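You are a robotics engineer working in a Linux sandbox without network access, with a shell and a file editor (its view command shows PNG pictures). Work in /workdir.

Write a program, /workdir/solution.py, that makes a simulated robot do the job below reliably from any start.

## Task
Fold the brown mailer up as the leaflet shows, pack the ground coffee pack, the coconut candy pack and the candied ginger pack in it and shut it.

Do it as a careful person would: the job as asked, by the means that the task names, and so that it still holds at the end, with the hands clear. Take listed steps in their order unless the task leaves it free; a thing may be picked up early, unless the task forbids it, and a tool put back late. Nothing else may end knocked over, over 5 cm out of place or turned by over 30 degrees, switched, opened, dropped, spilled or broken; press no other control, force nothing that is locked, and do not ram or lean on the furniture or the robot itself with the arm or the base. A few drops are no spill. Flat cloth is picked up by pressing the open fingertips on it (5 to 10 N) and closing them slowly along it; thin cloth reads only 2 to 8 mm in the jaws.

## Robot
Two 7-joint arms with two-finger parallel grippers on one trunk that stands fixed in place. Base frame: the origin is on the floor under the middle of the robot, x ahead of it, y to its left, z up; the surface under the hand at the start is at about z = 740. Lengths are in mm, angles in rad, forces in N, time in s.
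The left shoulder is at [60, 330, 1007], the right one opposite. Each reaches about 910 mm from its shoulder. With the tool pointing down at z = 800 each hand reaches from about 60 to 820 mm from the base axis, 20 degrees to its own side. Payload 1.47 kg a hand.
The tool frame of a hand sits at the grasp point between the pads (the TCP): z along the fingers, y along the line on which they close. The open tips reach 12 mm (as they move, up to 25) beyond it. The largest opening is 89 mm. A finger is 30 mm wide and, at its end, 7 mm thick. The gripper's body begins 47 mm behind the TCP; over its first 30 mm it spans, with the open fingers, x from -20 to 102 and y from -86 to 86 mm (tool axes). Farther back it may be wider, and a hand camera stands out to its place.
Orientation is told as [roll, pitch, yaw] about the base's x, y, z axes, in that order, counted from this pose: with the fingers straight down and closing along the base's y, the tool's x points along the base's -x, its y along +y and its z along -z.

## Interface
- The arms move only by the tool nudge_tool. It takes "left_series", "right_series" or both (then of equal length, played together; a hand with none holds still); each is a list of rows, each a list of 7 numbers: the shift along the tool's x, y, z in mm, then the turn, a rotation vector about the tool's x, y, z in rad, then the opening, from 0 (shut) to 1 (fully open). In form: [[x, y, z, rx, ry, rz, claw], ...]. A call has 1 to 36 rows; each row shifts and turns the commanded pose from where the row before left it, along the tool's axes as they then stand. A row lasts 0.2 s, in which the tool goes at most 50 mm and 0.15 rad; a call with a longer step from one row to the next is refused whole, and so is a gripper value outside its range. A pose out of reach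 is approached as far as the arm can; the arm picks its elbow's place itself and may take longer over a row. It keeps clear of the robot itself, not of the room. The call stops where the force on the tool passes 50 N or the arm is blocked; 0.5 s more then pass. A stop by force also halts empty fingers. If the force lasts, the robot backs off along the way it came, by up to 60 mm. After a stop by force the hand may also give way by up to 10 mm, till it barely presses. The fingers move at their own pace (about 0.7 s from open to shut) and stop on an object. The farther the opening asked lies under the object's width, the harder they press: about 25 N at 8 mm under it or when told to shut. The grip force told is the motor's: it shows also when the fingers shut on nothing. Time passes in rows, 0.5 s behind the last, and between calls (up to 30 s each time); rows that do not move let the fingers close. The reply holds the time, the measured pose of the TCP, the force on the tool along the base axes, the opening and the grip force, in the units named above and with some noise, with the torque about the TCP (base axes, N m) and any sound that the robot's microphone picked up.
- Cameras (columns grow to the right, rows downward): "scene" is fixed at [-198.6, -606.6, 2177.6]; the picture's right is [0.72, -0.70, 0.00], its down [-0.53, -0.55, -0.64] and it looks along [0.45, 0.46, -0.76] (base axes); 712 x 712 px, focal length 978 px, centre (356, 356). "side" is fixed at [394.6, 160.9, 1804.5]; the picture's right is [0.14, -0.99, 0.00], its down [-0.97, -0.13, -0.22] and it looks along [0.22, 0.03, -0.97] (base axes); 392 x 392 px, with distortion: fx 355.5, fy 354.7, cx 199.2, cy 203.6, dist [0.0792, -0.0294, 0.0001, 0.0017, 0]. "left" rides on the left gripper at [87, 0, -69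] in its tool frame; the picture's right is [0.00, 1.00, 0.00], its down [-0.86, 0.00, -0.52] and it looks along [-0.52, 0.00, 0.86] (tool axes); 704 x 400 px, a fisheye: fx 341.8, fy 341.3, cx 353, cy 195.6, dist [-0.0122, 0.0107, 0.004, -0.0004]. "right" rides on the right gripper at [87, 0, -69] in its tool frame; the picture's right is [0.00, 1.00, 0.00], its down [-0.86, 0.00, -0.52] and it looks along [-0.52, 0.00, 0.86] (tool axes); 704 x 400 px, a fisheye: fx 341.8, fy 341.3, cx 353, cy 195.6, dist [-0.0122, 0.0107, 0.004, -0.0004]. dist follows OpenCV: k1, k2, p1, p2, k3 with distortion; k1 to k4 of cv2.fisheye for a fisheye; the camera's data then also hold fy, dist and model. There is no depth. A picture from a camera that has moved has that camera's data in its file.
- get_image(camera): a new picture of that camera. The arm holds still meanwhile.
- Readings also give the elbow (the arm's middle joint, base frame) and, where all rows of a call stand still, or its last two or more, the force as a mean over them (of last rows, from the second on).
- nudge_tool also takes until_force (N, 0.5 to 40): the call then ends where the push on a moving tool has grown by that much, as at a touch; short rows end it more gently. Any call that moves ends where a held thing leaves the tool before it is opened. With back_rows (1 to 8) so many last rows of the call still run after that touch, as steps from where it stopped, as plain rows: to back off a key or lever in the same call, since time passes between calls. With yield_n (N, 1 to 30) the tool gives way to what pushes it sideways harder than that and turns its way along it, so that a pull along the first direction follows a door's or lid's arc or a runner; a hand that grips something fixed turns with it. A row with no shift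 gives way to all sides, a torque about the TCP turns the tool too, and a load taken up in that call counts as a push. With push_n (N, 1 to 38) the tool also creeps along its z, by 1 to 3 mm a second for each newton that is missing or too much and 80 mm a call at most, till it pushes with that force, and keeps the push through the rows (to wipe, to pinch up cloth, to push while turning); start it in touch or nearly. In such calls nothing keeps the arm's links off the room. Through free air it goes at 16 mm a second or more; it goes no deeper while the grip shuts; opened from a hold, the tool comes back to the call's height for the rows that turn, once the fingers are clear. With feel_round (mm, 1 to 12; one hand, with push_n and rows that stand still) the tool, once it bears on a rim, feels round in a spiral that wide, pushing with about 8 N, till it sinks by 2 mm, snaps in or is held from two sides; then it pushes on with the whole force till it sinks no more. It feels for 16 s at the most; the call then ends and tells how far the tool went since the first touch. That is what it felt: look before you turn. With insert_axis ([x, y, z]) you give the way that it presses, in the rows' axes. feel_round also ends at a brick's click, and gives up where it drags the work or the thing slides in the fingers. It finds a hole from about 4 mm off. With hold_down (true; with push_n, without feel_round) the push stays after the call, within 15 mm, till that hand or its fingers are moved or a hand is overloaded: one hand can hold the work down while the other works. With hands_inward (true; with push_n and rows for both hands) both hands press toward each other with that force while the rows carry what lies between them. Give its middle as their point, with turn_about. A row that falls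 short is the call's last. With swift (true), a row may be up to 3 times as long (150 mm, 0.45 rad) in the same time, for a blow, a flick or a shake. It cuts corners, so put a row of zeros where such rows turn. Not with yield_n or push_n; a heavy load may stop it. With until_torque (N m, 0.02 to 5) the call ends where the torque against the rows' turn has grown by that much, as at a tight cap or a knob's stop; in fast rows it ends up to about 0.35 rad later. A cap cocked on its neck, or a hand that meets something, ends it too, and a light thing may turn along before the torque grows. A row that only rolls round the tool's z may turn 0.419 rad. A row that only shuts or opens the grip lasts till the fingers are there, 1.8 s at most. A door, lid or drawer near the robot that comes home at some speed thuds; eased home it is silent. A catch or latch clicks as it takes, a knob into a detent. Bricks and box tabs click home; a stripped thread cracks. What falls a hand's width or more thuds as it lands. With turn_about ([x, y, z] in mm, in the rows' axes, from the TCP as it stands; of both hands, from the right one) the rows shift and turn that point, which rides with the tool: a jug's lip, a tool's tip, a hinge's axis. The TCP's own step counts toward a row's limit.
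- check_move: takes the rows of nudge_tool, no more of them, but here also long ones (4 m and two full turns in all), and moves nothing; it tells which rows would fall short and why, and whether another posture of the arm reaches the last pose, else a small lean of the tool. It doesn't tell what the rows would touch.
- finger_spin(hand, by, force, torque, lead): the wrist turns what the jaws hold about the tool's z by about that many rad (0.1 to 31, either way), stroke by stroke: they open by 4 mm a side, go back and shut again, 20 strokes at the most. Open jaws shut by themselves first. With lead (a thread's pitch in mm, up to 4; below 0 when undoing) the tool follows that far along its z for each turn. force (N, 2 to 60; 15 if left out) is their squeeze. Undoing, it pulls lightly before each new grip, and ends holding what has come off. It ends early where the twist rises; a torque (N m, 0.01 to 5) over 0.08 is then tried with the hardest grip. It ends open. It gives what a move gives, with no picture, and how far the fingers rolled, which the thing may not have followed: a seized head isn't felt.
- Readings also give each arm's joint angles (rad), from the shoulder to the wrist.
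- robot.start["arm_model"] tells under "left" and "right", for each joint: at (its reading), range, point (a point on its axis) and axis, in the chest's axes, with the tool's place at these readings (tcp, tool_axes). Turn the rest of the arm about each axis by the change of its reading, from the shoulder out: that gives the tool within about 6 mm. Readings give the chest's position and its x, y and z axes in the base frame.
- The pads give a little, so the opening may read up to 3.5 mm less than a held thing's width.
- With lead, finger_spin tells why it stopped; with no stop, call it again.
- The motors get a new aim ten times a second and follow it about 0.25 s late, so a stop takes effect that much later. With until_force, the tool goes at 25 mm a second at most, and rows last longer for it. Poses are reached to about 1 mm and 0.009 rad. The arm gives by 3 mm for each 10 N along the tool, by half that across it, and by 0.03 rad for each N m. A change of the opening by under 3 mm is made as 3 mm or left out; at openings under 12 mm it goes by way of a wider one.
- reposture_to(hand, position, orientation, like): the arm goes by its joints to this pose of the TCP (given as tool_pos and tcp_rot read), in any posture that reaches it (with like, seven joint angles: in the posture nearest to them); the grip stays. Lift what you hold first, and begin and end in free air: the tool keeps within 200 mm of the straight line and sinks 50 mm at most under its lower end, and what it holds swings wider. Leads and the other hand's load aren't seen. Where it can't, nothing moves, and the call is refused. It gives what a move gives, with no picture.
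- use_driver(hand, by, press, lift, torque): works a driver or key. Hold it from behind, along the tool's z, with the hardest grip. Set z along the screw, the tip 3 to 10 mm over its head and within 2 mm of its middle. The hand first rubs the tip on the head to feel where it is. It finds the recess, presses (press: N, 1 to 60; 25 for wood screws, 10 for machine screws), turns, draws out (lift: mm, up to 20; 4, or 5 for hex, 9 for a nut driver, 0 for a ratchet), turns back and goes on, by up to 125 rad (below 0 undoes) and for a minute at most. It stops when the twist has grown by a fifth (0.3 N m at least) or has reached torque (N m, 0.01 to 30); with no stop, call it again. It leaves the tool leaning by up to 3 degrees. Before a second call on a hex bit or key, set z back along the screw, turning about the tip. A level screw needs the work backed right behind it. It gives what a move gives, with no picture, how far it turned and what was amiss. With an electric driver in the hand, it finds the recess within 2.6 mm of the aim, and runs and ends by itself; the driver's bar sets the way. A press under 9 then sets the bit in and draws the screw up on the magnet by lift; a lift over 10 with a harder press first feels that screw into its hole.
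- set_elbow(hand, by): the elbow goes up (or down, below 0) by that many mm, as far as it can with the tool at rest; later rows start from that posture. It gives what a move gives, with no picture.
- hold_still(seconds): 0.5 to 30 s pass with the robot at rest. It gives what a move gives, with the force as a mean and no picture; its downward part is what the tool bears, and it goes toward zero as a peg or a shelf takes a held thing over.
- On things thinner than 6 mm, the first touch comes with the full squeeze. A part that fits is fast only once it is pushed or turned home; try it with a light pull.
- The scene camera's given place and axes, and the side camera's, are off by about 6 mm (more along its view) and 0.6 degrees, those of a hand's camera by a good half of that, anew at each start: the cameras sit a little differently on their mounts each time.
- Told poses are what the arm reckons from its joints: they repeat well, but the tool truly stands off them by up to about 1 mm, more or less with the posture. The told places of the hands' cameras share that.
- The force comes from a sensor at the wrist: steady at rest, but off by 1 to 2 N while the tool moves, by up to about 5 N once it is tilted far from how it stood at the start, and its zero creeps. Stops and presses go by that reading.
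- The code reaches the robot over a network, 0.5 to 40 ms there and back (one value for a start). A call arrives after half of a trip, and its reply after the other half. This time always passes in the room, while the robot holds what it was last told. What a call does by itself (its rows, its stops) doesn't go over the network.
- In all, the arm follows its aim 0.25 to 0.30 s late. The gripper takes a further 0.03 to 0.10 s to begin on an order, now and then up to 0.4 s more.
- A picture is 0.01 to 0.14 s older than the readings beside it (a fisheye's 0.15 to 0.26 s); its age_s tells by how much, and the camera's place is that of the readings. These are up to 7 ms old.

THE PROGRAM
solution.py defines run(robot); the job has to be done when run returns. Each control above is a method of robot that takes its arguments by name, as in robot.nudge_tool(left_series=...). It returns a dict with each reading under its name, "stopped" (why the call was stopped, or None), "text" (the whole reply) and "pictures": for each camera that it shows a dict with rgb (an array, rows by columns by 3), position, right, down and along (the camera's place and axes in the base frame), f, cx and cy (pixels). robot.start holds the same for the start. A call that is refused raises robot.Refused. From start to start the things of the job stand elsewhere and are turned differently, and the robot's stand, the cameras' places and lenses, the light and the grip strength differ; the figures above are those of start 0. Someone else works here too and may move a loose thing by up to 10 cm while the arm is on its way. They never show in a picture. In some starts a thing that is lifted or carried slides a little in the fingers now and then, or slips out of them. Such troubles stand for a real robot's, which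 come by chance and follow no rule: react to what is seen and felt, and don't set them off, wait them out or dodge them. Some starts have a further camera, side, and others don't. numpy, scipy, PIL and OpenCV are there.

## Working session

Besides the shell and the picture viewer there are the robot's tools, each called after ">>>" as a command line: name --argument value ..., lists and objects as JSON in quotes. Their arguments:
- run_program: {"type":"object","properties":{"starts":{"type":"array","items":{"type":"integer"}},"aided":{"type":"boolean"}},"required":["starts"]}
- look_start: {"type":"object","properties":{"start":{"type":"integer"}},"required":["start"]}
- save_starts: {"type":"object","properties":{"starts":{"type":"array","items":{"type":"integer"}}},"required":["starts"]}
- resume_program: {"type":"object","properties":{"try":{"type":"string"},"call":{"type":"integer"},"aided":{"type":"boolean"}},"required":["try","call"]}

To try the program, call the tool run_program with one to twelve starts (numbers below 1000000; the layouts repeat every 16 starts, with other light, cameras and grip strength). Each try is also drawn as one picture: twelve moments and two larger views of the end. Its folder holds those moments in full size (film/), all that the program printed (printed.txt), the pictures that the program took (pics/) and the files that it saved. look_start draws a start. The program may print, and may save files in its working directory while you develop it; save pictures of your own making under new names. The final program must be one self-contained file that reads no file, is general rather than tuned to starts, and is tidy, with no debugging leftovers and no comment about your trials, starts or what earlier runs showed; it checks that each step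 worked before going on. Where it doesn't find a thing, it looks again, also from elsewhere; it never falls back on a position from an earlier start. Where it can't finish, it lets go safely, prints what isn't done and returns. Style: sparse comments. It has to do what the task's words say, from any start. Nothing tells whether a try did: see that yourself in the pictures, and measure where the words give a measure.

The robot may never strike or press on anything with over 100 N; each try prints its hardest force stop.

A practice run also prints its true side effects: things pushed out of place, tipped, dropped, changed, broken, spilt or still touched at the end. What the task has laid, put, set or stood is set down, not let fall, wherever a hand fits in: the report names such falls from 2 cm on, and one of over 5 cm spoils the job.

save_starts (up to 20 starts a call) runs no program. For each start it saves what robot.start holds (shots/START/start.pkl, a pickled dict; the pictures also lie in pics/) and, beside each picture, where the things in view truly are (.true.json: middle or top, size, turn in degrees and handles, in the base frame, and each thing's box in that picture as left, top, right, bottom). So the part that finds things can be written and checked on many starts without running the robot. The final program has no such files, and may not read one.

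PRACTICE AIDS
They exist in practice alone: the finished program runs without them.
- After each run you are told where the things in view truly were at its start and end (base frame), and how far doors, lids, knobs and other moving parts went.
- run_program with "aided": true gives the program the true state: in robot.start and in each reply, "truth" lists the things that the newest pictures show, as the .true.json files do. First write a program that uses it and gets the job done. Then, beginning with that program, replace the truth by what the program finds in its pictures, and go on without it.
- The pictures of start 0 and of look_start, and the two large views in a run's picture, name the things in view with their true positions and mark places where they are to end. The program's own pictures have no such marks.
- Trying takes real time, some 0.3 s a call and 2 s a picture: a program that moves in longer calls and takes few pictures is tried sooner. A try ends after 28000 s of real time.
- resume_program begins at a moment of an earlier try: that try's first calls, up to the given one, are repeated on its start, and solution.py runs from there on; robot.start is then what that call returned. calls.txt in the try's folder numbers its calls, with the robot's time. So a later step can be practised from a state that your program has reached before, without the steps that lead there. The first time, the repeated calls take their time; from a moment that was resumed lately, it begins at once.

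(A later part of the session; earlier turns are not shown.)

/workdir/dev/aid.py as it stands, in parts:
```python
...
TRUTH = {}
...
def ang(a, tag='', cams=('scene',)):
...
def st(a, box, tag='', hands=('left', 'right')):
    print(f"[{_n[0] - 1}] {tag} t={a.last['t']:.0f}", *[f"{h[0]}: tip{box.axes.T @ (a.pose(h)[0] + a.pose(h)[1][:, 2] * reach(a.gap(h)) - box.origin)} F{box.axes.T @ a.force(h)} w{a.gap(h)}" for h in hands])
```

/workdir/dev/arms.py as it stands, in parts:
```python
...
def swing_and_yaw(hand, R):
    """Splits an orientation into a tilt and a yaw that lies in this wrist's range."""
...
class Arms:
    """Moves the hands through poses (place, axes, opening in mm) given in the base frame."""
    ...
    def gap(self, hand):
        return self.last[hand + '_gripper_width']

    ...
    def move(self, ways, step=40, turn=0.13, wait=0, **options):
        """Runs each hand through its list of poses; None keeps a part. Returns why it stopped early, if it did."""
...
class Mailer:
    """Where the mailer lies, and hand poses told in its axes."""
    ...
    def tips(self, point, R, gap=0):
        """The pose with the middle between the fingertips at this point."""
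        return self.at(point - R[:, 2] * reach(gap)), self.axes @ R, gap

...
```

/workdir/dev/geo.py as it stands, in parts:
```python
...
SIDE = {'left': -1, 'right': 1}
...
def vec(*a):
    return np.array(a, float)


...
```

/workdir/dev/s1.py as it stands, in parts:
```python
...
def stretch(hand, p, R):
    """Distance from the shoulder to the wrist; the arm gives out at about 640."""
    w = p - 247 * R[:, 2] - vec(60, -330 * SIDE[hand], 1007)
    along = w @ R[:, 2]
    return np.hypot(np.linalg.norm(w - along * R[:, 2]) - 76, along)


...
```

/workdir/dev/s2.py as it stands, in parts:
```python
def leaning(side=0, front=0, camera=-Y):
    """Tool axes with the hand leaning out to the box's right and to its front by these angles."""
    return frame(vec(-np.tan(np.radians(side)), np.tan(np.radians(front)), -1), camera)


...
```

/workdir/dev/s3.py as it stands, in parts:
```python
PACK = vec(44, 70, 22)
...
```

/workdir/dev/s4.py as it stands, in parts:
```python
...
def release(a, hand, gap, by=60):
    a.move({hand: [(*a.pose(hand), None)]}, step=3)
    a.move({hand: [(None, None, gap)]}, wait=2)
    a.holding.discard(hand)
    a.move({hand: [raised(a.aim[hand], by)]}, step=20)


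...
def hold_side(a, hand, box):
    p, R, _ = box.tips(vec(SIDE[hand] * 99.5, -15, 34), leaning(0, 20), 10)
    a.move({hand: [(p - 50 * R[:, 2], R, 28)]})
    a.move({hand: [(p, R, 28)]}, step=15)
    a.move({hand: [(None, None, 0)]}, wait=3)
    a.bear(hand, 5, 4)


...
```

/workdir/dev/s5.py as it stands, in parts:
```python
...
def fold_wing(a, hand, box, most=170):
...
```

```bash
cd /workdir && cat dev/s1.py dev/s2.py dev/s3.py
```

```text
WEIGHT_CENTRE = vec(0, 55, 0)


def wrap(deg):
    return (deg + 180) % 360 - 180


def stretch(hand, p, R):
    """Distance from the shoulder to the wrist; the arm gives out at about 640."""
    w = p - 247 * R[:, 2] - vec(60, -330 * SIDE[hand], 1007)
    along = w @ R[:, 2]
    return np.hypot(np.linalg.norm(w - along * R[:, 2]) - 76, along)


def home(hand):
    return vec(370, -340 * SIDE[hand], 1020), None, None


def best_stroke(box, shift, turn, edge):
    """A hand, its pressing pose and its end pose, to drag the flat blank part of the way."""
    options = []
    whole = min(1, 90 / max(np.linalg.norm(shift), 1), 45 / max(abs(turn), 1))
    for part in whole * vec(1, 0.7, 0.4):
        for site in (vec(-103, 0, 3), vec(103, 0, 3), vec(-92, 154, 3), vec(92, 154, 3)):
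            arm = box.axes @ (site - WEIGHT_CENTRE)
            way = (part * shift + rot(Z, part * turn) @ arm - arm) / 0.68
            for hand in SIDE:
                for x in (X, -X):
                    p, R, gap = box.tips(site, frame(-Z, x), JAWS)
                    twist = part * turn / 0.6
                    yaw = -SIDE[hand] * swing_and_yaw(hand, R)[1]
                    far = max(stretch(hand, p, R), stretch(hand, p + way, R))
                    if (far < 620 and min(p[0], p[0] + 0.8 * way[0]) > edge + 25
                            and all(0 < y < 290 for y in (yaw, yaw - SIDE[hand] * twist))):
                        options.append((100 * part / whole - far / 10 - abs(yaw - 130) / 20, hand, (p, R, gap),
                                        (p + way, rot(Z, twist) @ R, gap)))
    if not options:
        raise Trouble('the blank lies out of reach')
    return max(options, key=lambda o: o[0])[1:]


def slide_to_edge(a, look, edge):
    for _ in range(14):
        box = look()
        turn = wrap(-90 - box.yaw)
        shift = vec(edge + 108, 0, TABLE) - box.at(WEIGHT_CENTRE)
        if abs(turn) < 4 and abs(box.origin[0] - edge - 53) < 7 and abs(shift[1]) < 40:
            return box
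        shift[1] -= np.clip(shift[1], -25, 25)
        hand, start, end = best_stroke(box, shift, turn, edge)
        a.move({hand: [raised(start, 110), raised(start, 20)], OTHER[hand]: [home(OTHER[hand])]})
        a.press(hand, start, 10)
        sunk = a.aim[hand][0] - start[0]
        a.move({hand: [(end[0] + sunk, *end[1:])]}, step=12, turn=0.08)
        a.lift(hand, 110)
    raise Trouble('the blank could not be brought to the edge')


HOLD_MIDDLE = frame(vec(sin(20), 0, -cos(20)), -X)


def hold(a, hand, box, u, v, R, gap=0, push=25, over=60):
    low = 15 * abs(R[2, 0]) + (gap / 2 + 6) * abs(R[2, 1])
    pose = box.tips(vec(u, v, 3 + low), R, gap)
    a.move({hand: [raised(pose, over), raised(pose, 15)]})
    a.press(hand, pose, push)


def flank(box, point, R, depth):
    """The pose with the shut fingers' upper flank, that far from their end, at this point."""
    side = R[:, 0] * np.sign(R[2, 0])
    return box.tips(point - 15 * side + depth * R[:, 2], R)


def from_front(pitch):
    return frame(vec(0, sin(pitch), -cos(pitch)), -Y)


def crease_back(a, box):
    def under(angle):
        return flank(box, vec(35, 52 - 157 * cos(angle) - 1.5 * sin(angle), 157 * sin(angle)), from_front(30), 18)

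    hold(a, 'left', box, -15, 78, HOLD_MIDDLE)
    below = flank(box, vec(35, -108, -5), from_front(30), 18)
    aside = flank(box, vec(35, -130, -5), from_front(30), 18)
    a.move({'right': [raised(aside, 150), aside]})
    a.move({'right': [below] + [under(t) for t in range(0, 66, 5)]}, step=10, wait=10); st(a, box, 'B top'); ang(a)
    a.move({'right': [under(t) for t in range(60, -1, -5)] + [below, aside]}, step=15)
    a.lift('left')


def fold_front(a, box, most=146):
    def arc(angle):
        along, normal = vec(0, -cos(angle), sin(angle)), vec(0, -sin(angle), -cos(angle))
        hinge = vec(35, -52, 1.5) + 1.5 * normal
        if angle < 60:
            return flank(box, hinge + 53 * along, from_front(30), 18)
        return box.touch(hinge + 38 * along, normal, from_front(30))

    hold(a, 'left', box, -15, 10, HOLD_MIDDLE, over=40)
    aside = flank(box, vec(35, -130, -5), from_front(30), 18)
    a.move({'right': [aside, flank(box, vec(35, -108, -5), from_front(30), 18)]})
    a.move({'right': [arc(t) for t in [*range(0, 141, 10), most]]}, step=6); st(a, box, 'C top')
    a.wait(7); st(a, box, 'C held'); ang(a)
    a.move({'right': [arc(t) for t in range(130, 59, -10)]}, step=8)


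def leaning(side=0, front=0, camera=-Y):
    """Tool axes with the hand leaning out to the box's right and to its front by these angles."""
    return frame(vec(-np.tan(np.radians(side)), np.tan(np.radians(front)), -1), camera)


def behind_back(box, angle):
    u, r, roll = (np.interp(angle, (15, 45, 100, 112, 120, 128, 135), values) for values in (
        (125, 118, 112, 100, 60, 0, -20), (118, 118, 115, 110, 90, 50, 38), (50, 50, 50, 40, 15, 0, 0)))
    R = leaning(side=roll, camera=Y)
    along, normal = vec(0, cos(angle), sin(angle)), vec(0, sin(angle), -cos(angle))
    past_wing = max(0, R[:, 2] @ normal) * (140 - u) / sin(50)
    return box.touch(vec(u, 52, 1.5) + r * along + (1.5 + past_wing) * normal, normal, R)


def round_back_ear(box, s, angle):
    side, front, z, r = (np.interp(angle, (0, 50, 90, 130), values) for values in (
        (50, 48, 25, 5), (0, 12, 20, 18), (14, 16, 20, 22), (40, 37, 33, 33)))
    along, normal = vec(s * cos(angle), -sin(angle), 0), vec(s * sin(angle), cos(angle), 0)
    hinge = vec(s * 100, 52 + np.interp(angle, (90, 130), (0, 5)), z)
    return box.touch(hinge + r * along + 1.5 * normal, normal, leaning(s * side, front))


def round_front_ear(box, s, angle):
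    along, normal = vec(s * cos(angle), sin(angle), 0), vec(s * sin(angle), -cos(angle), 0)
    return box.touch(vec(s * 100, -52, 14) + 33 * along + 1.5 * normal, normal, leaning())


def grip_front(a, hand, box, u):
    R = leaning(camera=SIDE[hand] * X)
    pose = box.tips(vec(u, -53, 20), R, 3)
    a.move({hand: [(pose[0] + 70 * Z, pose[1], 34), (*pose[:2], 34)]}, step=25)
    a.move({hand: [(None, None, 0)]}, wait=2)
    a.holding.add(hand)
    a.move({hand: [(pose[0] - 1.5 * Z, None, None)]})


def let_go(a, hand):
    a.move({hand: [(a.pose(hand)[0], None, 30)]}, wait=2)
    a.holding.discard(hand)
    a.move({hand: [raised(a.aim[hand], 80)]})


def fold_back(a, box, begin, most, seconds):
    def aside(angle):
        p, R, gap = behind_back(box, angle)
        return p + box.axes @ vec(55, 0, 0), R, gap

    angles = [t for t in [*range(begin, 100, 5), *range(100, 141, 4)] if t < most] + [most]
    a.move({'right': [raised(aside(begin), 60), aside(begin)]})
    a.move({'right': [behind_back(box, t) for t in angles]}, step=12); st(a, box, 'D top')
    a.wait(seconds); st(a, box, 'D held'); ang(a)
    end = int(0.45 * most)
    a.move({'right': [behind_back(box, t) for t in angles[::-1] if t >= end] + [aside(end)]}, step=14)


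def fold_ears(a, hand, box, most=160):
    s = SIDE[hand]
    first = round_back_ear(box, s, -18)
    aside = first[0] + box.axes @ vec(s * 50, 0, 0), *first[1:]
    a.move({hand: [raised(aside, 100), aside]})
    a.move({hand: [round_back_ear(box, s, t) for t in [*range(-15, most, 10), most]]}, step=8, wait=10); st(a, box, 'back ear'); ang(a)
    a.move({hand: [round_back_ear(box, s, t) for t in range(most, 55, -10)] + [box.tips(vec(s * 150, 0, 80), leaning(s * 20))]}, step=12)
    first = round_front_ear(box, s, -25)
    a.move({hand: [raised(first, 66), first]})
    a.move({hand: [round_front_ear(box, s, t) for t in [*range(-25, most, 10), most]]}, step=8, wait=10); st(a, box, 'front ear'); ang(a)
    a.move({hand: [round_front_ear(box, s, t) for t in range(most, 55, -10)] + [box.tips(vec(s * 160, -30, 90), leaning())]}, step=12)


PACK = vec(44, 70, 22)


def over_pack(hand, place, yaw, z, gap):
    """The pose that has the jaws across a pack whose short side runs along this yaw."""
    options = [frame(-Z, rot(Z, yaw + t) @ X) for t in (90, -90)]
    R = min(options, key=lambda R: abs(-SIDE[hand] * swing_and_yaw(hand, R)[1] - 110))
    return vec(*place[:2], TABLE + z + reach(PACK[0])), R, gap


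def park(a, hand, place, yaw, spot):
    p, R, gap = over_pack(hand, place, yaw, 6, 72)
    a.move({hand: [(p + 100 * Z, R, gap), (p, R, gap)]}, step=30)
    a.move({hand: [(None, None, 41)]}, wait=3); print('grip', a.gap(hand), a.last[hand + '_grip_force'])
    q = vec(*spot, p[2])
    a.move({hand: [(p + 8 * Z, None, None), (q + 8 * Z, None, None), (q, None, None)]}, step=25)
    a.move({hand: [(None, None, 65)]}, wait=2)
    a.move({hand: [(q + 120 * Z, None, None)]})
```

```bash
cd /workdir && cat dev/s4.py dev/s5.py dev/e11.py dev/e12.py dev/e18.py dev/e23.py
```

```text
def inner_finger(box, s, corner, v, R, gap):
    """The pose with the inner finger's outer corner at this (u, z) of the right side, or its mirror image."""
    inward = R[:, 1] * np.sign(-s * R[0, 1])
    return box.tips(vec(s * corner[0], v, corner[1]) - (gap / 2 + 6) * inward, R, gap)


def raising_side(box, s, angle):
    roll, front, v = (np.interp(angle, (20, 45, 60, 90), values) for values in (
        (30, 30, 32, 22), (0, 0, 5, 12), (-35, -25, -15, -3)))
    along, normal = vec(cos(angle), sin(angle)), vec(sin(angle), -cos(angle))
    corner = vec(103, 1.5) + 1.5 * normal
    if angle < 60:
        corner += 112 * along + 22 * vec(-sin(roll), -cos(roll)) + 6 * vec(cos(roll), -sin(roll))
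    else:
        corner += np.interp(angle, (60, 90), (90, 97)) * along + np.interp(angle, (60, 80), (6, 0)) * normal
    return inner_finger(box, s, corner, v, leaning(s * roll, front), 0)


def on_inner_wall(angle, r):
    """A point on the inner wall's face and its normal, as (u, z), with the wall tipped this far over the outer one."""
    top = min(0.9 * angle, 88)
    along, normal = vec(-sin(angle), cos(angle)), vec(cos(angle), sin(angle))
    return vec(103 - 7 * sin(top), 54.5 + 7 * cos(top)) + r * along + 1.5 * normal, normal


def tipping_side(box, s, angle, r):
    (u, z), (nu, nz) = on_inner_wall(angle, r)
    return box.touch(vec(s * u, -3, z), vec(s * nu, 0, nz), leaning(s * np.interp(angle, (0, 60), (26, 0)), 12))


def rolling_side(box, s, angle, gap):
    corner = on_inner_wall(angle, 36)[0] + vec(-6, 2)
    return inner_finger(box, s, corner, -3, leaning(s * np.interp(angle, (95, 115), (-6, 0)), 12), gap)


def pinching_side(box, s, gap):
    return box.tips(vec(s * (104.5 - gap / 2), -3, np.interp(gap, (10, 36), (14, 26))), leaning(0, 12), gap)


def wringing_side(box, s, roll, z):
    """The jaws lean inward on the double wall: the inner tip at its foot, the outer pad at its top."""
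    gap = 10 * cos(roll) + (55 - z) * sin(roll)
    return box.tips(vec(s * (94.5 + gap / 2), -3, z), leaning(-s * roll, 12), gap)[:2] + (0,)


def roll_side(a, hand, box):
    s = SIDE[hand]
    p, R, _ = raising_side(box, s, 0)
    below = p + box.axes @ vec(s * 3, 0, -5), R, 0
    aside = p + box.axes @ vec(s * 25, 0, -5), R, 0
    a.move({hand: [raised(aside, 100), raised(aside, 35)]})
    if a.move({hand: [aside]}, until_force=6):
        raise Trouble('no room beside the table')
    a.move({hand: [below] + [raising_side(box, s, t) for t in range(0, 91, 6)]}, step=10); st(a, box, 'raised'); ang(a)
    a.move({hand: [tipping_side(box, s, t, 18) for t in range(0, 106, 5)]}, step=8, wait=15); st(a, box, 'tipped', [hand]); ang(a)
    a.move({hand: [tipping_side(box, s, 90, 18), tipping_side(box, s, 88, 36)]
            + [rolling_side(box, s, 90, gap) for gap in range(0, 61, 10)]}, step=4)
    a.move({hand: [rolling_side(box, s, t, np.interp(t, (115, 130, 140), (60, 46, 38))) for t in range(95, 141, 5)]}, step=8); st(a, box, 'rolled', [hand]); ang(a, cams=('scene', hand))
    a.move({hand: [pinching_side(box, s, gap) for gap in (32, 28, 22, 18)]}, step=8, wait=2); st(a, box, 'pinched', [hand]); ang(a, cams=(hand,))
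    a.move({hand: [wringing_side(box, s, 5, 22)]}, step=3, wait=4)
    a.move({hand: [wringing_side(box, s, 14, 16)]}, step=2, turn=0.03)
    a.bear(hand, 28, 12); st(a, box, 'wrung', [hand]); ang(a, cams=(hand,))
    release(a, hand, 34); ang(a, 'released', cams=(hand,))
    a.press(hand, box.tips(vec(s * 98.5, 0, 60), leaning(0, 12)), 22); st(a, box, f'pressed, clicks {a.clicks}', [hand]); ang(a, cams=(hand,))
    a.lift(hand, 30)


def release(a, hand, gap, by=60):
    a.move({hand: [(*a.pose(hand), None)]}, step=3)
    a.move({hand: [(None, None, gap)]}, wait=2)
    a.holding.discard(hand)
    a.move({hand: [raised(a.aim[hand], by)]}, step=20)


def hold_ears(a, hand, box):
    """Pinches the tips of both ears and pushes them down, which stands both long walls upright."""
    p, R, _ = box.tips(vec(SIDE[hand] * 100, 3.5, 24), leaning(0, 10), 3)
    a.move({hand: [(p + 70 * Z, R, 40)]})
    a.move({hand: [(p, R, 40)]}, step=15)
    a.move({hand: [(None, None, 0)]}, wait=3)
    a.bear(hand, 27, 25); st(a, box, 'ears down', [hand]); ang(a)
    a.bear(hand, 10)


def hold_side(a, hand, box):
    p, R, _ = box.tips(vec(SIDE[hand] * 99.5, -15, 34), leaning(0, 20), 10)
    a.move({hand: [(p - 50 * R[:, 2], R, 28)]})
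    a.move({hand: [(p, R, 28)]}, step=15)
    a.move({hand: [(None, None, 0)]}, wait=3)
    a.bear(hand, 5, 4)


def carry(a, hand, box, goal):
    p, R, gap = a.aim[hand]
    turn = goal.axes @ box.axes.T
    a.move({hand: [(goal.origin + turn @ (p - box.origin), turn @ R, gap)]}, step=10, turn=0.05)


def round_wing(box, s, angle):
    side, front = (np.interp(angle, (0, 50, 90, 130, 160), values) for values in ((35, 35, 20, 5, 0), (0, 10, 18, 22, 25)))
    along, normal = vec(s * cos(angle), -sin(angle), 0), vec(s * sin(angle), cos(angle), 0)
    return box.touch(vec(s * 92, 52, 112) + 38 * along + 1.5 * normal, normal, leaning(s * side, front))


def fold_wing(a, hand, box, most=170):
    s = SIDE[hand]
    first = round_wing(box, s, -20)
    aside = first[0] + box.axes @ vec(s * 40, 0, 0), *first[1:]
    a.move({hand: [raised(aside, 40), aside]})
    a.move({hand: [round_wing(box, s, t) for t in [*range(-20, most, 10), most]]}, step=8, wait=15); st(a, box, 'wing'); ang(a, cams=('scene', hand))
    a.move({hand: [round_wing(box, s, t) for t in range(most, 69, -10)] + [box.tips(vec(s * 160, -20, 150), leaning(s * 20, 10))]}, step=12)


def lid_point(lid, tuck, along_lid, along_tuck=0, out=0):
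    """A point of the lid, or of the tuck, that far outside its middle plane."""
    last = lid + tuck if along_tuck else lid
    return (vec(0, 52, 54.5) + along_lid * vec(0, -sin(lid), cos(lid)) + along_tuck * vec(0, -sin(last), cos(last))
            + out * vec(0, cos(last), sin(last)))


def on_tuck(box, lid, tuck, gap, r=22):
    R = rot(X, lid + tuck) @ frame(-Z, X)
    return box.tips(30 * X + lid_point(lid, tuck, 99, r), R, 3)[:2] + (gap,)


def crease_tuck(a, hand, box):
    a.move({hand: [on_tuck(box, 0, 0, 40, 75)]})
    a.move({hand: [on_tuck(box, 0, 0, 40)]}, step=15)
    a.move({hand: [(None, None, 0)]}, wait=3); st(a, box, 'tuck gripped'); ang(a)
    a.move({hand: [on_tuck(box, -t / 7.5, t, 0) for t in range(0, 113, 7)]}, step=10, wait=35); st(a, box, 'tuck bent'); ang(a)
    a.move({hand: [on_tuck(box, t / 3 - 15, 112 - t, 0) for t in range(0, 46, 5)]}, step=10)
    a.move({hand: [(None, None, 30)]}, wait=2)
    a.move({hand: [on_tuck(box, 0, 67, 30, 70)]}, step=15)


def astride(box, lid, tuck, along_lid, r=28, loose=0):
    """The jaws astride the edge between lid and tuck, one fingertip on each."""
    rear, front = lid_point(lid, tuck, along_lid, 0, 1.5), lid_point(lid, tuck, 99, r, 1.5)
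    across = rear - front
    R = frame(np.cross(across, X), X)
    return box.tips((rear + front) / 2 - loose * R[:, 2], R, np.linalg.norm(across) + 2 * loose)


def run(robot):
    a = Arms(robot); edge = 450; ang(a)
    for name, spot in (('candied ginger pack', (edge + 70, -420)), ('coconut candy pack', (edge + 180, -420))):
        t = TRUTH[name]; park(a, 'right', t['centre'], t['yaw'], spot)
    box = slide_to_edge(a, lambda: ang(a, 'drag'), edge)
    a.move({'left': [raised(box.tips(vec(-15, 78, 0), HOLD_MIDDLE), 120)], 'right': [box.tips(vec(60, -150, 150), from_front(30))]})
    crease_back(a, box); box = ang(a, 'B done')
    fold_front(a, box); box = ang(a, 'C done')
    a.move({'right': [box.tips(vec(200, -130, 120), from_front(30))]})
    a.lift('left', 80); ang(a, 'C free')
    hold(a, 'left', box, -185, 0, HOLD_MIDDLE, 76, 30, over=100); box = ang(a, 'held')
    a.move({'right': [box.tips(vec(220, -50, 150), leaning(30, 0, Y))]})
    fold_back(a, box); box = ang(a, 'D done')
    a.lift('left', 110); box = ang(a, 'free')


def run(robot):
    a = Arms(robot); edge = 450
    box = Mailer(503, 21, -92)
    a.move({'right': [box.tips(vec(200, -130, 130), from_front(30))], 'left': [raised(a.aim['left'], 30)]})
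    hold(a, 'left', box, -15, -25, leaning(-10, 25, -X), over=70); box = ang(a, 'held')
    a.move({'right': [box.tips(vec(240, 50, 130), leaning(40, 0, Y))]})
    fold_back(a, box, 15, 110, 2); ang(a, 'D1 done')
    a.lift('left', 40)
    a.move({'right': [box.tips(vec(240, 0, 130), leaning(30, 0, Y)), box.tips(vec(100, -150, 130), from_front(30))]}); box = ang(a, 'free')
    fold_front(a, box); box = ang(a, 'C done')
    a.move({'right': [box.tips(vec(200, -130, 120), from_front(30))]})
    a.lift('left', 80); ang(a, 'C free')
    hold(a, 'left', box, -185, 0, HOLD_MIDDLE, 76, 30, over=80); box = ang(a, 'held')
    a.move({'right': [box.tips(vec(240, 0, 130), leaning(30, 0, Y))]})
    fold_back(a, box, 45, 146, 7); box = ang(a, 'D done')
    a.lift('left', 110); box = ang(a, 'free')


def run(robot):
    a = Arms(robot); edge = 430; box = ang(a)
    a.move({'left': [box.tips(vec(-240, 0, 130), leaning(-30))], 'right': [box.tips(vec(140, -55, 130), leaning(camera=X), 34)]})
    grip_front(a, 'right', box, 65); box = ang(a, 'gripped')
    fold_ears(a, 'left', box); ang(a, 'left ears', ('scene', 'left'))
    let_go(a, 'right')
    a.move({'right': [box.tips(vec(220, -30, 130), leaning(30))]}); box = ang(a, 'free')
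    a.move({'left': [box.tips(vec(-120, -55, 110), leaning(camera=-X), 34)]})
    grip_front(a, 'left', box, -65); box = ang(a, 'gripped')
    fold_ears(a, 'right', box); ang(a, 'right ears', ('scene', 'right'))
    let_go(a, 'left')
    a.move({'left': [box.tips(vec(-220, -30, 130), leaning(-30))]}); box = ang(a, 'free')
    hold_ears(a, 'right', box); box = ang(a)
    carry(a, 'right', box, Mailer(edge + 25, 20, -78)); st(a, box, 'carried'); box = ang(a, 'carried')
    roll_side(a, 'left', box); ang(a, 'left side', ('scene', 'left'))
    let_go(a, 'right'); ang(a, 'end', ('scene', 'left'))


def run(robot):
    a = Arms(robot); edge = 430; box = ang(a)
    hold_side(a, 'left', box); st(a, box, 'held'); box = ang(a)
    a.move({'right': [box.tips(vec(230, -40, 130), leaning(30))]})
    carry(a, 'left', box, Mailer(edge + 25, 0, -102)); st(a, box, 'carried'); box = ang(a, 'carried')
    roll_side(a, 'right', box); box = ang(a, 'right side', ('scene', 'right'))
    carry(a, 'left', box, Mailer(edge + 75, 0, -90)); st(a, box, 'carried'); box = ang(a, 'carried')
    release(a, 'left', 34); ang(a, 'end', ('scene', 'left', 'right'))
```

```bash
cd /workdir && ls runs/035_start7 runs/035_start7/pics runs/035_start7/film && cat runs/035_start7/printed.txt | head -60 && cat dev/chk.py dev/t5.py dev/cam.py
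```

```text
runs/035_start7:
calls.txt
film
film.png
pics
printed.txt
solution.py

runs/035_start7/film:
00_371s.png
01_387s.png
02_401s.png
03_406s.png
04_419s.png
05_428s.png
06_428s.png
07_435s.png
08_456s.png
09_458s.png
10_461s.png
11_461s.png

runs/035_start7/pics:
309_right.json
309_right.png
310_scene.json
310_scene.png
324_scene.json
324_scene.png
327_scene.json
327_scene.png
331_scene.json
331_scene.png
334_scene.json
334_scene.png
337_scene.json
337_scene.png
338_right.json
338_right.png
340_right.json
340_right.png
345_right.json
345_right.png
349_right.json
349_right.png
356_right.json
356_right.png
359_scene.json
359_scene.png
360_right.json
360_right.png
362_scene.json
362_scene.png
366_scene.json
366_scene.png
367_left.json
367_left.png
368_right.json
368_right.png
[1]  (chain 92) 459 22 741 -78 0 liw=85 low=90 lwt=94 rbe=86 rfe=89 rlw=1
[14] held t=401 l: tip[-99.5  -3.   21.4] F[-1.4 -0.3  4.7] w9.7 r: tip[100.4   5.   78.5] F[ 0.1  0.3 -0.2] w30.0
[15]  460 21 742 -78 0 bw=91 fw=91 liw=87 low=90 lwt=94 rbe=86 rfe=89 rlw=1
[17] carried t=406 l: tip[-74.6  28.9  21.6] F[-1.  -0.6  4. ] w9.7 r: tip[230.  -39.8 130.5] F[-0.5  0.6 -0.2] w0.0
[18] carried 456 1 742 -102 0 bw=91 fw=91 liw=87 low=90 lwt=94 rbe=86 rlw=1
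[21] raised t=419 l: tip[-100.8   -3.7   21.3] F[-1.3 -0.2  4.4] w9.7 r: tip[110.4  -2.6  97. ] F[ 0.6  0.  -0.1] w0.0
[22]  (chain 91) 456 1 742 -102 0 fw=91 liw=86 low=90 lwt=94 rbe=89 rfe=89 riw=6 rlw=1 row=86 rwt=6
[24] tipped t=428 r: tip[76.9 -3.5 56.9] F[-0.3  0.3  2.3] w0.0
[25]  (chain 92) 456 1 742 -102 0 liw=86 low=90 lwt=94 rbe=90 rfe=90 riw=7 rlw=1 row=90 rwt=90
[27] rolled t=435 r: tip[90.2 -3.3 30.1] F[-0.9  0.6  1.4] w38.4
[29]  (chain 91) 455 0 742 -102 0 fw=91 liw=86 low=90 lwt=94 rbe=89 rfe=89 riw=49 rlw=1 row=87 rwt=88
[30] pinched t=437 r: tip[93.2 -2.7 23.2] F[ 1.  -0.2 12.9] w22.0
[31]  (chain 91) 456 2 741 -102 0 lbe=90 liw=86 low=90 lwt=94 rbe=89 rfe=89 riw=61 rlw=1 row=89 rwt=98
  [33] note: ['heard: click']
[35] wrung t=443 r: tip[101.6  -2.6  23.4] F[ 5.2 -1.3 26.7] w16.0
[36]  (chain 92) 456 2 742 -102 0 lbe=90 liw=86 low=90 lwt=94 rbe=90 rfe=90 riw=100 rlw=1 row=90 rwt=80
[40] released (chain 91) 455 1 742 -102 0 fw=90 liw=86 low=90 lwt=94 rbe=90 rfe=89 riw=99 rlw=1 row=90 rwt=80
[46] pressed, clicks 1 t=454 r: tip[97.3 -0.1 58. ] F[ 1.4  1.6 21.1] w0.0
[47]  (chain 91) 455 1 742 -102 0 fw=90 liw=86 low=90 lwt=94 rbe=90 rfe=90 riw=85 rlw=1 row=90 rwt=94
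[51] right side (chain 91) 455 1 742 -102 0 fw=90 liw=86 low=90 lwt=94 rbe=89 rfe=89 riw=85 rlw=1 row=90 rwt=94
[52] carried t=458 l: tip[-107.3   25.1   20.9] F[-0.4 -1.3  2.6] w9.7 r: tip[96.8  0.6 87.6] F[-0.1  0.1 -0.3] w0.0
[53] carried 505 0 742 -90 0 bw=90 fw=90 liw=86 low=90 lwt=94 rfe=89 riw=85 rlw=1 row=90 rwt=94
[59] end (chain 91) 505 1 741 -90 0 fw=90 lfe=89 liw=87 low=90 lwt=93 rfe=89 riw=85 rlw=1 row=90 rwt=94
from geo import *
def samples():
    S={}
    for n,(_,_,_,poly) in PANELS.items():
        P=np.array(poly,np.float32); lo=P.min(0); hi=P.max(0)
        g=[(u,v) for u in np.arange(lo[0],hi[0],4) for v in np.arange(lo[1],hi[1],4) if cv2.pointPolygonTest(P,(float(u),float(v)),False)>=0]
        for a,b in zip(P,np.roll(P,-1,0)): g+=list(np.linspace(a,b,int(np.linalg.norm(b-a)/1.5)+2))
        g=np.array(g); S[n]=np.c_[g,np.full(len(g),1.5)]
    return S
S=samples()
def parts(w):
    L=reach(w); P={}
    for s,n in((1,'+'),(-1,'-')):
        def bx(x,y,z): return np.array([[x[0],min(s*y[0],s*y[1]),z[0]],[x[1],max(s*y[0],s*y[1]),z[1]]],float)
        P['tip'+n]=bx((-15,15),(w/2,w/2+6),(L-16,L)); P['rib'+n]=bx((-15,15),(w/2,w/2+12),(L-58,L-16)); P['knk'+n]=bx((-15,15),(w/2,max(48,w/2+42)),(-95,L-62))
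    P['body']=np.array([[-30,-53,-150],[37,53,-42.]]); P['bbox']=np.array([[-57,-25,-118],[-35,25,-80.]])
    P['cam']=np.array([[70,-22,-103],[110,22,-65.]]); P['arm']=np.array([[37,-10,-125],[70,10,-90.]]); P['wrist']=np.array([[-45,-45,-270],[45,45,-150.]])
    return P
def sd(q,b):
    d=np.maximum(b[0]-q,q-b[1]); return np.linalg.norm(np.maximum(d,0),axis=-1)+np.minimum(d.max(-1),0)
def corners(b): return np.array([[b[i,0],b[j,1],b[k,2]] for i in(0,1) for j in(0,1) for k in(0,1)])
def surf(b,st=8):
    g=np.stack(np.meshgrid(*[np.linspace(b[0,i],b[1,i],int((b[1,i]-b[0,i])/st)+2) for i in range(3)]),-1).reshape(-1,3); return g
def clear(pose,ang,edge=-1e3,other=None):
    p,R,w=pose; F=folded(ang); out={}
    Q={n:(S[n]@F[n][0].T+F[n][1]-p)@R for n in S}
    for k,b in parts(w).items():
        best=min((sd(q,b).min()-1.5,n) for n,q in Q.items())
        c=surf(b)@R.T+p; t=np.maximum(c[:,2],edge-c[:,1]).min()
        best=min(best,(t,'TABLE'))
        if other is not None:
            q=(c-other[0])@other[1]
            best=min(best,min((sd(q,b2).min(),'o.'+k2) for k2,b2 in parts(other[2]).items()))
        out[k]=best
    return out
def report(tag,pose,ang,edge=-1e3,other=None,lim=10):
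    c=clear(pose,ang,edge,other)
    print(tag,' '.join(f'{k}:{n}={d:.0f}' for k,(d,n) in sorted(c.items(),key=lambda x:x[1][0]) if d<lim))
from chk import *
for f in 'arms s1 s2 s4 s5'.split(): exec(open(f+'.py').read())
box=Mailer(0,0,0); box.origin=vec(0,0,0)
A={'front':90,'back':90}
for sd_ in SIDE:
    for n in ('front ear','back ear','outer','top','inner'): A[f'{sd_} {n}']=90
G=box.tips(vec(-99.5,-15,34),leaning(0,20),10)
report('holder',G,{**A,'left wing':90},lim=25)
report('holder',G,{**A,'left wing':80,'lid':8},lim=25)
for t in (-20,0,30,60,90,120,145,165): report(f'w{t}',round_wing(box,1,t),{**A,'left wing':90,'right wing':max(t,0)},other=G,lim=14)
B={**A,'left wing':90,'right wing':90}
for t in (0,28,56,84,112): report(f't{t}',on_tuck(box,-t/7.5,t,3),{**B,'lid':-t/7.5,'tuck':t},other=G,lim=25)
for lid,t,s in ((0,67,86),(0,90,80),(20,105,75),(45,108,62),(60,108,55),(70,108,55)):
    P=astride(box,lid,t,s); report(f'a{lid} gap {P[2]:.0f} lean {np.degrees(np.arctan2(P[1][1,2],-P[1][2,2])):.0f}',P,{**B,'lid':lid,'tuck':t},lim=14)
import numpy as np, cv2, json, glob, pickle
def project(c, P):
    P=np.asarray(P,float); d=P-np.asarray(c['position'])
    x=d@np.asarray(c['right']); y=d@np.asarray(c['down']); z=d@np.asarray(c['along'])
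    f=c['f']; fy=c.get('fy',f); m=c.get('model')
    if m=='fisheye':
        r=np.hypot(x,y)+1e-12; th=np.arctan2(r,z); k=c['dist']
        t=th*(1+k[0]*th**2+k[1]*th**4+k[2]*th**6+k[3]*th**8)
        u=x/r*t; v=y/r*t
    else:
        u=x/z; v=y/z
        if m:
            k1,k2,p1,p2,k3=c['dist']; r2=u*u+v*v; s=1+k1*r2+k2*r2**2+k3*r2**3
            u,v=u*s+2*p1*u*v+p2*(r2+2*u*u), v*s+p1*(r2+2*v*v)+2*p2*u*v
    return np.stack([u*f+c['cx'],v*fy+c['cy']],-1)
def warp(c,o,ex,ey,w,h,res=1.0):
    X,Y=np.meshgrid(np.arange(w)*res,np.arange(h)*res)
    P=np.asarray(o)+X[...,None]*np.asarray(ex)+Y[...,None]*np.asarray(ey)
    uv=project(c,P).astype(np.float32)
    return cv2.remap(c['rgb'],uv[...,0],uv[...,1],cv2.INTER_CUBIC)
def truth(s):
    T={}
    for f in glob.glob(f'/workdir/shots/{s}/pics/*.true.json'):
        for t in json.load(open(f))['things']: T[t['name']]=t
    return T
def start(s): return pickle.load(open(f'/workdir/shots/{s}/start.pkl','rb'))
```

View /workdir/start0/pics/000_scene.png

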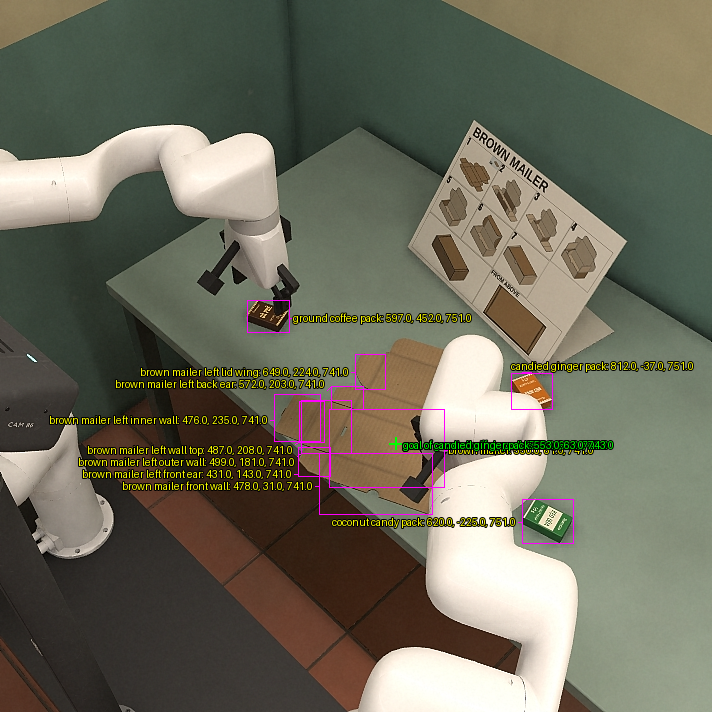

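```bash
cd /workdir && tail -5 runs/035_start7/calls.txt && cat >> dev/s3.py <<'EOF'


def pack_away(a, hand, place, yaw, box, u):
    R = leaning(0, 12)
    packs = [Mailer(*place[:2], yaw + t) for t in (0, 180)]
    def cost(pack):
        p, axes, _ = pack.tips(vec(0, 0, 8), R, PACK[0])
        turned = -SIDE[hand] * swing_and_yaw(hand, axes)[1]
        return abs(turned - 150) / 4 + max(stretch(hand, p, axes), 580)
    p, axes, _ = min(packs, key=cost).tips(vec(0, 0, 8), R, PACK[0])
    a.move({hand: [(p + 110 * Z, axes, 72)]})
    a.move({hand: [(p, axes, 72)]}, step=25)
    a.move({hand: [(None, None, 41)]}, wait=3); print('grip', a.gap(hand), a.last[hand + '_grip_force'])
    q, there, _ = box.tips(vec(u, -5, 11), R, PACK[0])
    a.move({hand: [(p + 90 * Z, None, None), (q + 87 * Z, there, None)]}, step=30)
    a.move({hand: [(q + 4 * Z, None, None)]}, step=20)
    a.move({hand: [(q - 2 * Z, None, None)]}, step=2, until_force=3); st(a, box, 'set', [hand])
    a.move({hand: [(None, None, 50)]}, wait=2)
    a.move({hand: [(q - 90 * there[:, 2], None, None)]}, step=20)
EOF
cat > dev/e24.py <<'EOF'


def run(robot):
    a = Arms(robot); edge = 430; box = ang(a)
    a.move({'right': [box.tips(vec(260, -40, 150), leaning(0, 12))]})
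    for name, hand, u in (('ground coffee pack', 'left', -56), ('coconut candy pack', 'right', 0), ('candied ginger pack', 'right', 56)):
        t = TRUTH[name]; pack_away(a, hand, t['centre'], t['yaw'], box, u); box = ang(a, name, ('scene', hand))
        print(TRUTH[name]['centre'], TRUTH[name]['yaw'])
        if hand == 'left': a.move({'left': [box.tips(vec(-260, -40, 150), leaning(0, 12))]})
    hold_side(a, 'right', box); st(a, box, 'held'); box = ang(a)
    fold_wing(a, 'left', box); ang(a, 'left wing', ('scene', 'left'))
    release(a, 'right', 28); 
    a.move({'right': [box.tips(vec(230, -40, 150), leaning(20, 12))]}); box = ang(a, 'free')
    hold_side(a, 'left', box); st(a, box, 'held'); box = ang(a)
    fold_wing(a, 'right', box); ang(a, 'right wing', ('scene', 'right'))
EOF
dev/mk.sh geo.py arms.py aid.py s1.py s2.py s3.py s4.py s5.py e24.py
```

```text
314 459.8 s nudge_tool
315 461.0 s nudge_tool
316 461.0 s get_image
317 461.0 s get_image
318 461.1 s get_image
ok
```

>>> resume_program --try "035_start7" --call 318 --aided true

```text
start 7: the program ran to its end; ended at 560 s after 68 calls; force stops 0; side effects: sh box flap is still touched; sh box right dust is still touched; sh box left side is still touched; sh box left inner is still touched; sh ginger was dropped, not set down; candied ginger pack was let fall 8 cm into its place; picture: runs/036_start7/film.png
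truly, at the start (base frame, mm): brown mailer middle [572.0, 72.0, 741.0], turned -87.0 degrees; ground coffee pack middle [580.0, 370.0, 751.0], turned 35.0 degrees; brown mailer inside top [576.0, 72.0, 743.0], turned -87.0 degrees; coconut candy pack middle [694.0, -144.0, 751.0], turned -159.0 degrees; candied ginger pack middle [524.0, -211.0, 751.0], turned 161.0 degrees; brown mailer left inner wall middle [564.0, 261.0, 741.0], turned to 0.0 degrees (shut 90.0, open 0.0); brown mailer left wall top middle [565.0, 232.0, 741.0], turned to -0.0 degrees (shut 90.0, open 0.0); brown mailer left back ear middle [644.0, 198.0, 741.0], turned to 0.0 degrees (shut 90.0, open 0.0); brown mailer left outer wall middle [567.0, 202.0, 741.0], turned to -0.0 degrees (shut 90.0, open 0.0); brown mailer left lid wing middle [722.0, 190.0, 741.0], turned to 0.0 degrees (shut 90.0, open 0.0); brown mailer left front ear middle [490.0, 191.0, 741.0], turned to -0.0 degrees (shut 90.0, open 0.0); brown mailer back wall middle [650.0, 76.0, 741.0], turned to -0.0 degrees (shut 90.0, open 0.0); brown mailer lid middle [727.0, 79.0, 741.0], turned to -0.0 degrees (shut 90.0, open 0.0); brown mailer front wall middle [495.0, 69.0, 741.0], turned to 0.0 degrees (shut 90.0, open 0.0); brown mailer right front ear middle [501.0, -53.0, 741.0], turned to -0.0 degrees (shut 90.0, open 0.0); brown mailer tuck flap middle [799.0, 82.0, 741.0], turned to -0.0 degrees (shut 90.0, open 0.0)
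truly, at the end (base frame, mm): brown mailer middle [492.0, 205.0, 742.0], turned -154.0 degrees; ground coffee pack middle [495.0, 190.0, 765.0], turned -157.0 degrees; brown mailer inside top [493.0, 202.0, 743.0], turned -154.0 degrees; coconut candy pack middle [501.0, 1.0, 751.0], turned -93.0 degrees; candied ginger pack middle [479.0, 53.0, 751.0], turned -105.0 degrees; brown mailer left wall top middle [581.0, 249.0, 794.0], turned to 92.5 degrees (shut 90.0, open 0.0); brown mailer left front ear middle [569.0, 276.0, 766.0], turned to 89.7 degrees (shut 90.0, open 0.0); brown mailer left inner wall middle [578.0, 248.0, 768.0], turned to 88.1 degrees (shut 90.0, open 0.0); brown mailer left outer wall middle [584.0, 251.0, 768.0], turned to 90.3 degrees (shut 90.0, open 0.0); brown mailer right lid wing middle [403.0, 138.0, 838.0], turned to 24.1 degrees (shut 90.0, open 0.0); brown mailer left back ear middle [594.0, 224.0, 766.0], turned to 89.7 degrees (shut 90.0, open 0.0); brown mailer left lid wing middle [604.0, 228.0, 840.0], turned to 1.5 degrees (shut 90.0, open 0.0); brown mailer right wall top middle [402.0, 161.0, 795.0], turned to 94.0 degrees (shut 90.0, open 0.0); brown mailer front wall middle [469.0, 252.0, 768.0], turned to 90.4 degrees (shut 90.0, open 0.0); brown mailer right outer wall middle [399.0, 160.0, 769.0], turned to 89.5 degrees (shut 90.0, open 0.0); brown mailer right back ear middle [414.0, 136.0, 767.0], turned to 89.4 degrees (shut 90.0, open 0.0)
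truly, parts that move: brown mailer left inner wall turns from 90 (shut) to 0 (open) degrees: 0 at the start, 0 to 111.6 on the way, 88.1 at the end; brown mailer left wall top turns from 90 (shut) to 0 (open) degrees: -0 at the start, -0.2 to 94.1 on the way, 92.5 at the end; brown mailer left back ear turns from 90 (shut) to 0 (open) degrees: 0 at the start, -9.3 to 152.7 on the way, 89.7 at the end; brown mailer left outer wall turns from 90 (shut) to 0 (open) degrees: -0 at the start, -0 to 90.5 on the way, 90.3 at the end; brown mailer left lid wing turns from 90 (shut) to 0 (open) degrees: 0 at the start, -0.6 to 1.5 on the way, 1.5 at the end; brown mailer left front ear turns from 90 (shut) to 0 (open) degrees: -0 at the start, -9.1 to 160.1 on the way, 89.7 at the end; brown mailer back wall turns from 90 (shut) to 0 (open) degrees: -0 at the start, -0 to 140.5 on the way, 90.9 at the end; brown mailer lid turns from 90 (shut) to 0 (open) degrees: -0 at the start, -0 to 22.2 on the way, 19.6 at the end
ht hand out of reach, approached as far as the arm can: row 1 (row 1: joint 1 at its end (1 is at the shoulder); short by 32.0 mm and 0.087 rad)']
  [35] note: ['right hand out of reach, approached as far as the arm can: row 1 (row 1: joint 1 at its end (1 is at the shoulder); short by 14.0 mm and 0.035 rad)']
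[39] held t=524 l: tip[ 12.7 -54.7 150.7] F[-0.4 -0.7 -0.3] w0.0 r: tip[155.4  77.7  91.3] F[-0.2  0.1 -0.2] w0.0
[40]  (chain 96) 528 241 742 -126 0 fw=90 lwt=92 l=14 rbe=89 rfe=89 riw=85 rlw=5 row=90 rwt=95
  [41] note: ['left hand out of reach, approached as far as the arm can: row 7 (row 7: joint 7 at its end (1 is at the shoulder); short by 24.0 mm and 0.087 rad)']
  [42] note: ['left hand out of reach, approached as far as the arm can: row 1 (row 1: joint 7 at its end (1 is at the shoulder); short by 5.0 mm and 0.017 rad)']
[42] wing t=527 l: tip[-122.8   51.   148.5] F[ 0.  -0.7  0.5] w0.0 r: tip[155.4  77.6  91.5] F[ 0.1 -0.1  0.1] w0.0
[44]  (chain 96) 537 240 741 -131 0 lbe=89 low=90 lwt=92 l=13 rbe=89 riw=85 rlw=5 row=90 rwt=94
  [45] note: ['left hand out of reach, approached as far as the arm can: row 18 (row 18: joint 2, 7 at its end (1 is at the shoulder); short by 12.0 mm and 0.07 rad)']
[47] left wing 493 202 741 -152 0 bw=91 lfe=89 liw=87 llw=2 low=90 lwt=92 l=22 rbe=90 rlw=5 rwt=94 tf=2
  [50] note: ['right hand out of reach, approached as far as the arm can: row 2 (row 2: joint 1 at its end (1 is at the shoulder); short by 10.0 mm and 0.0 rad)']
[52] free (chain 101) 493 202 741 -153 0 lbe=89 lfe=89 liw=87 llw=2 low=90 lwt=92 rbe=89 riw=85 rlw=5 row=90 rwt=94
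[60] held t=553 l: tip[-99.  -15.3  33. ] F[-0.4  0.7  5.3] w9.7 r: tip[173.8  49.4 149.8] F[-0.2  0.  -0.1] w0.0
[61]  491 203 742 -153 0 bw=91 fw=90 lbe=90 lfe=90 liw=88 llw=2 low=90 lwt=92 l=20 rlw=5 rwt=94
  [63] note: ['right hand out of reach, approached as far as the arm can: row 20 (row 20: joint 1 at its end (1 is at the shoulder); short by 5.0 mm and 0.035 rad)']
[63] wing t=560 l: tip[-101.5  -14.1   33. ] F[-2.4 -1.9  6. ] w9.7 r: tip[120.4  23.7 111.2] F[2.3 2.4 0.4] w0.0
[65]  (chain 103) 491 205 742 -154 0 fw=90 lbe=90 lfe=90 liw=88 llw=2 low=90 lwt=92 rbe=89 rlw=26 row=90 rwt=94
  [66] note: ['right hand out of reach, approached as far as the arm can: row 1 (row 1: joint 1 at its end (1 is at the shoulder); short by 10.0 mm and 0.07 rad)']
[68] right wing (chain 103) 492 205 742 -154 0 fw=90 lbe=90 lfe=90 liw=88 llw=2 low=90 lwt=92 rbe=89 rlw=24 row=90 rwt=94
```

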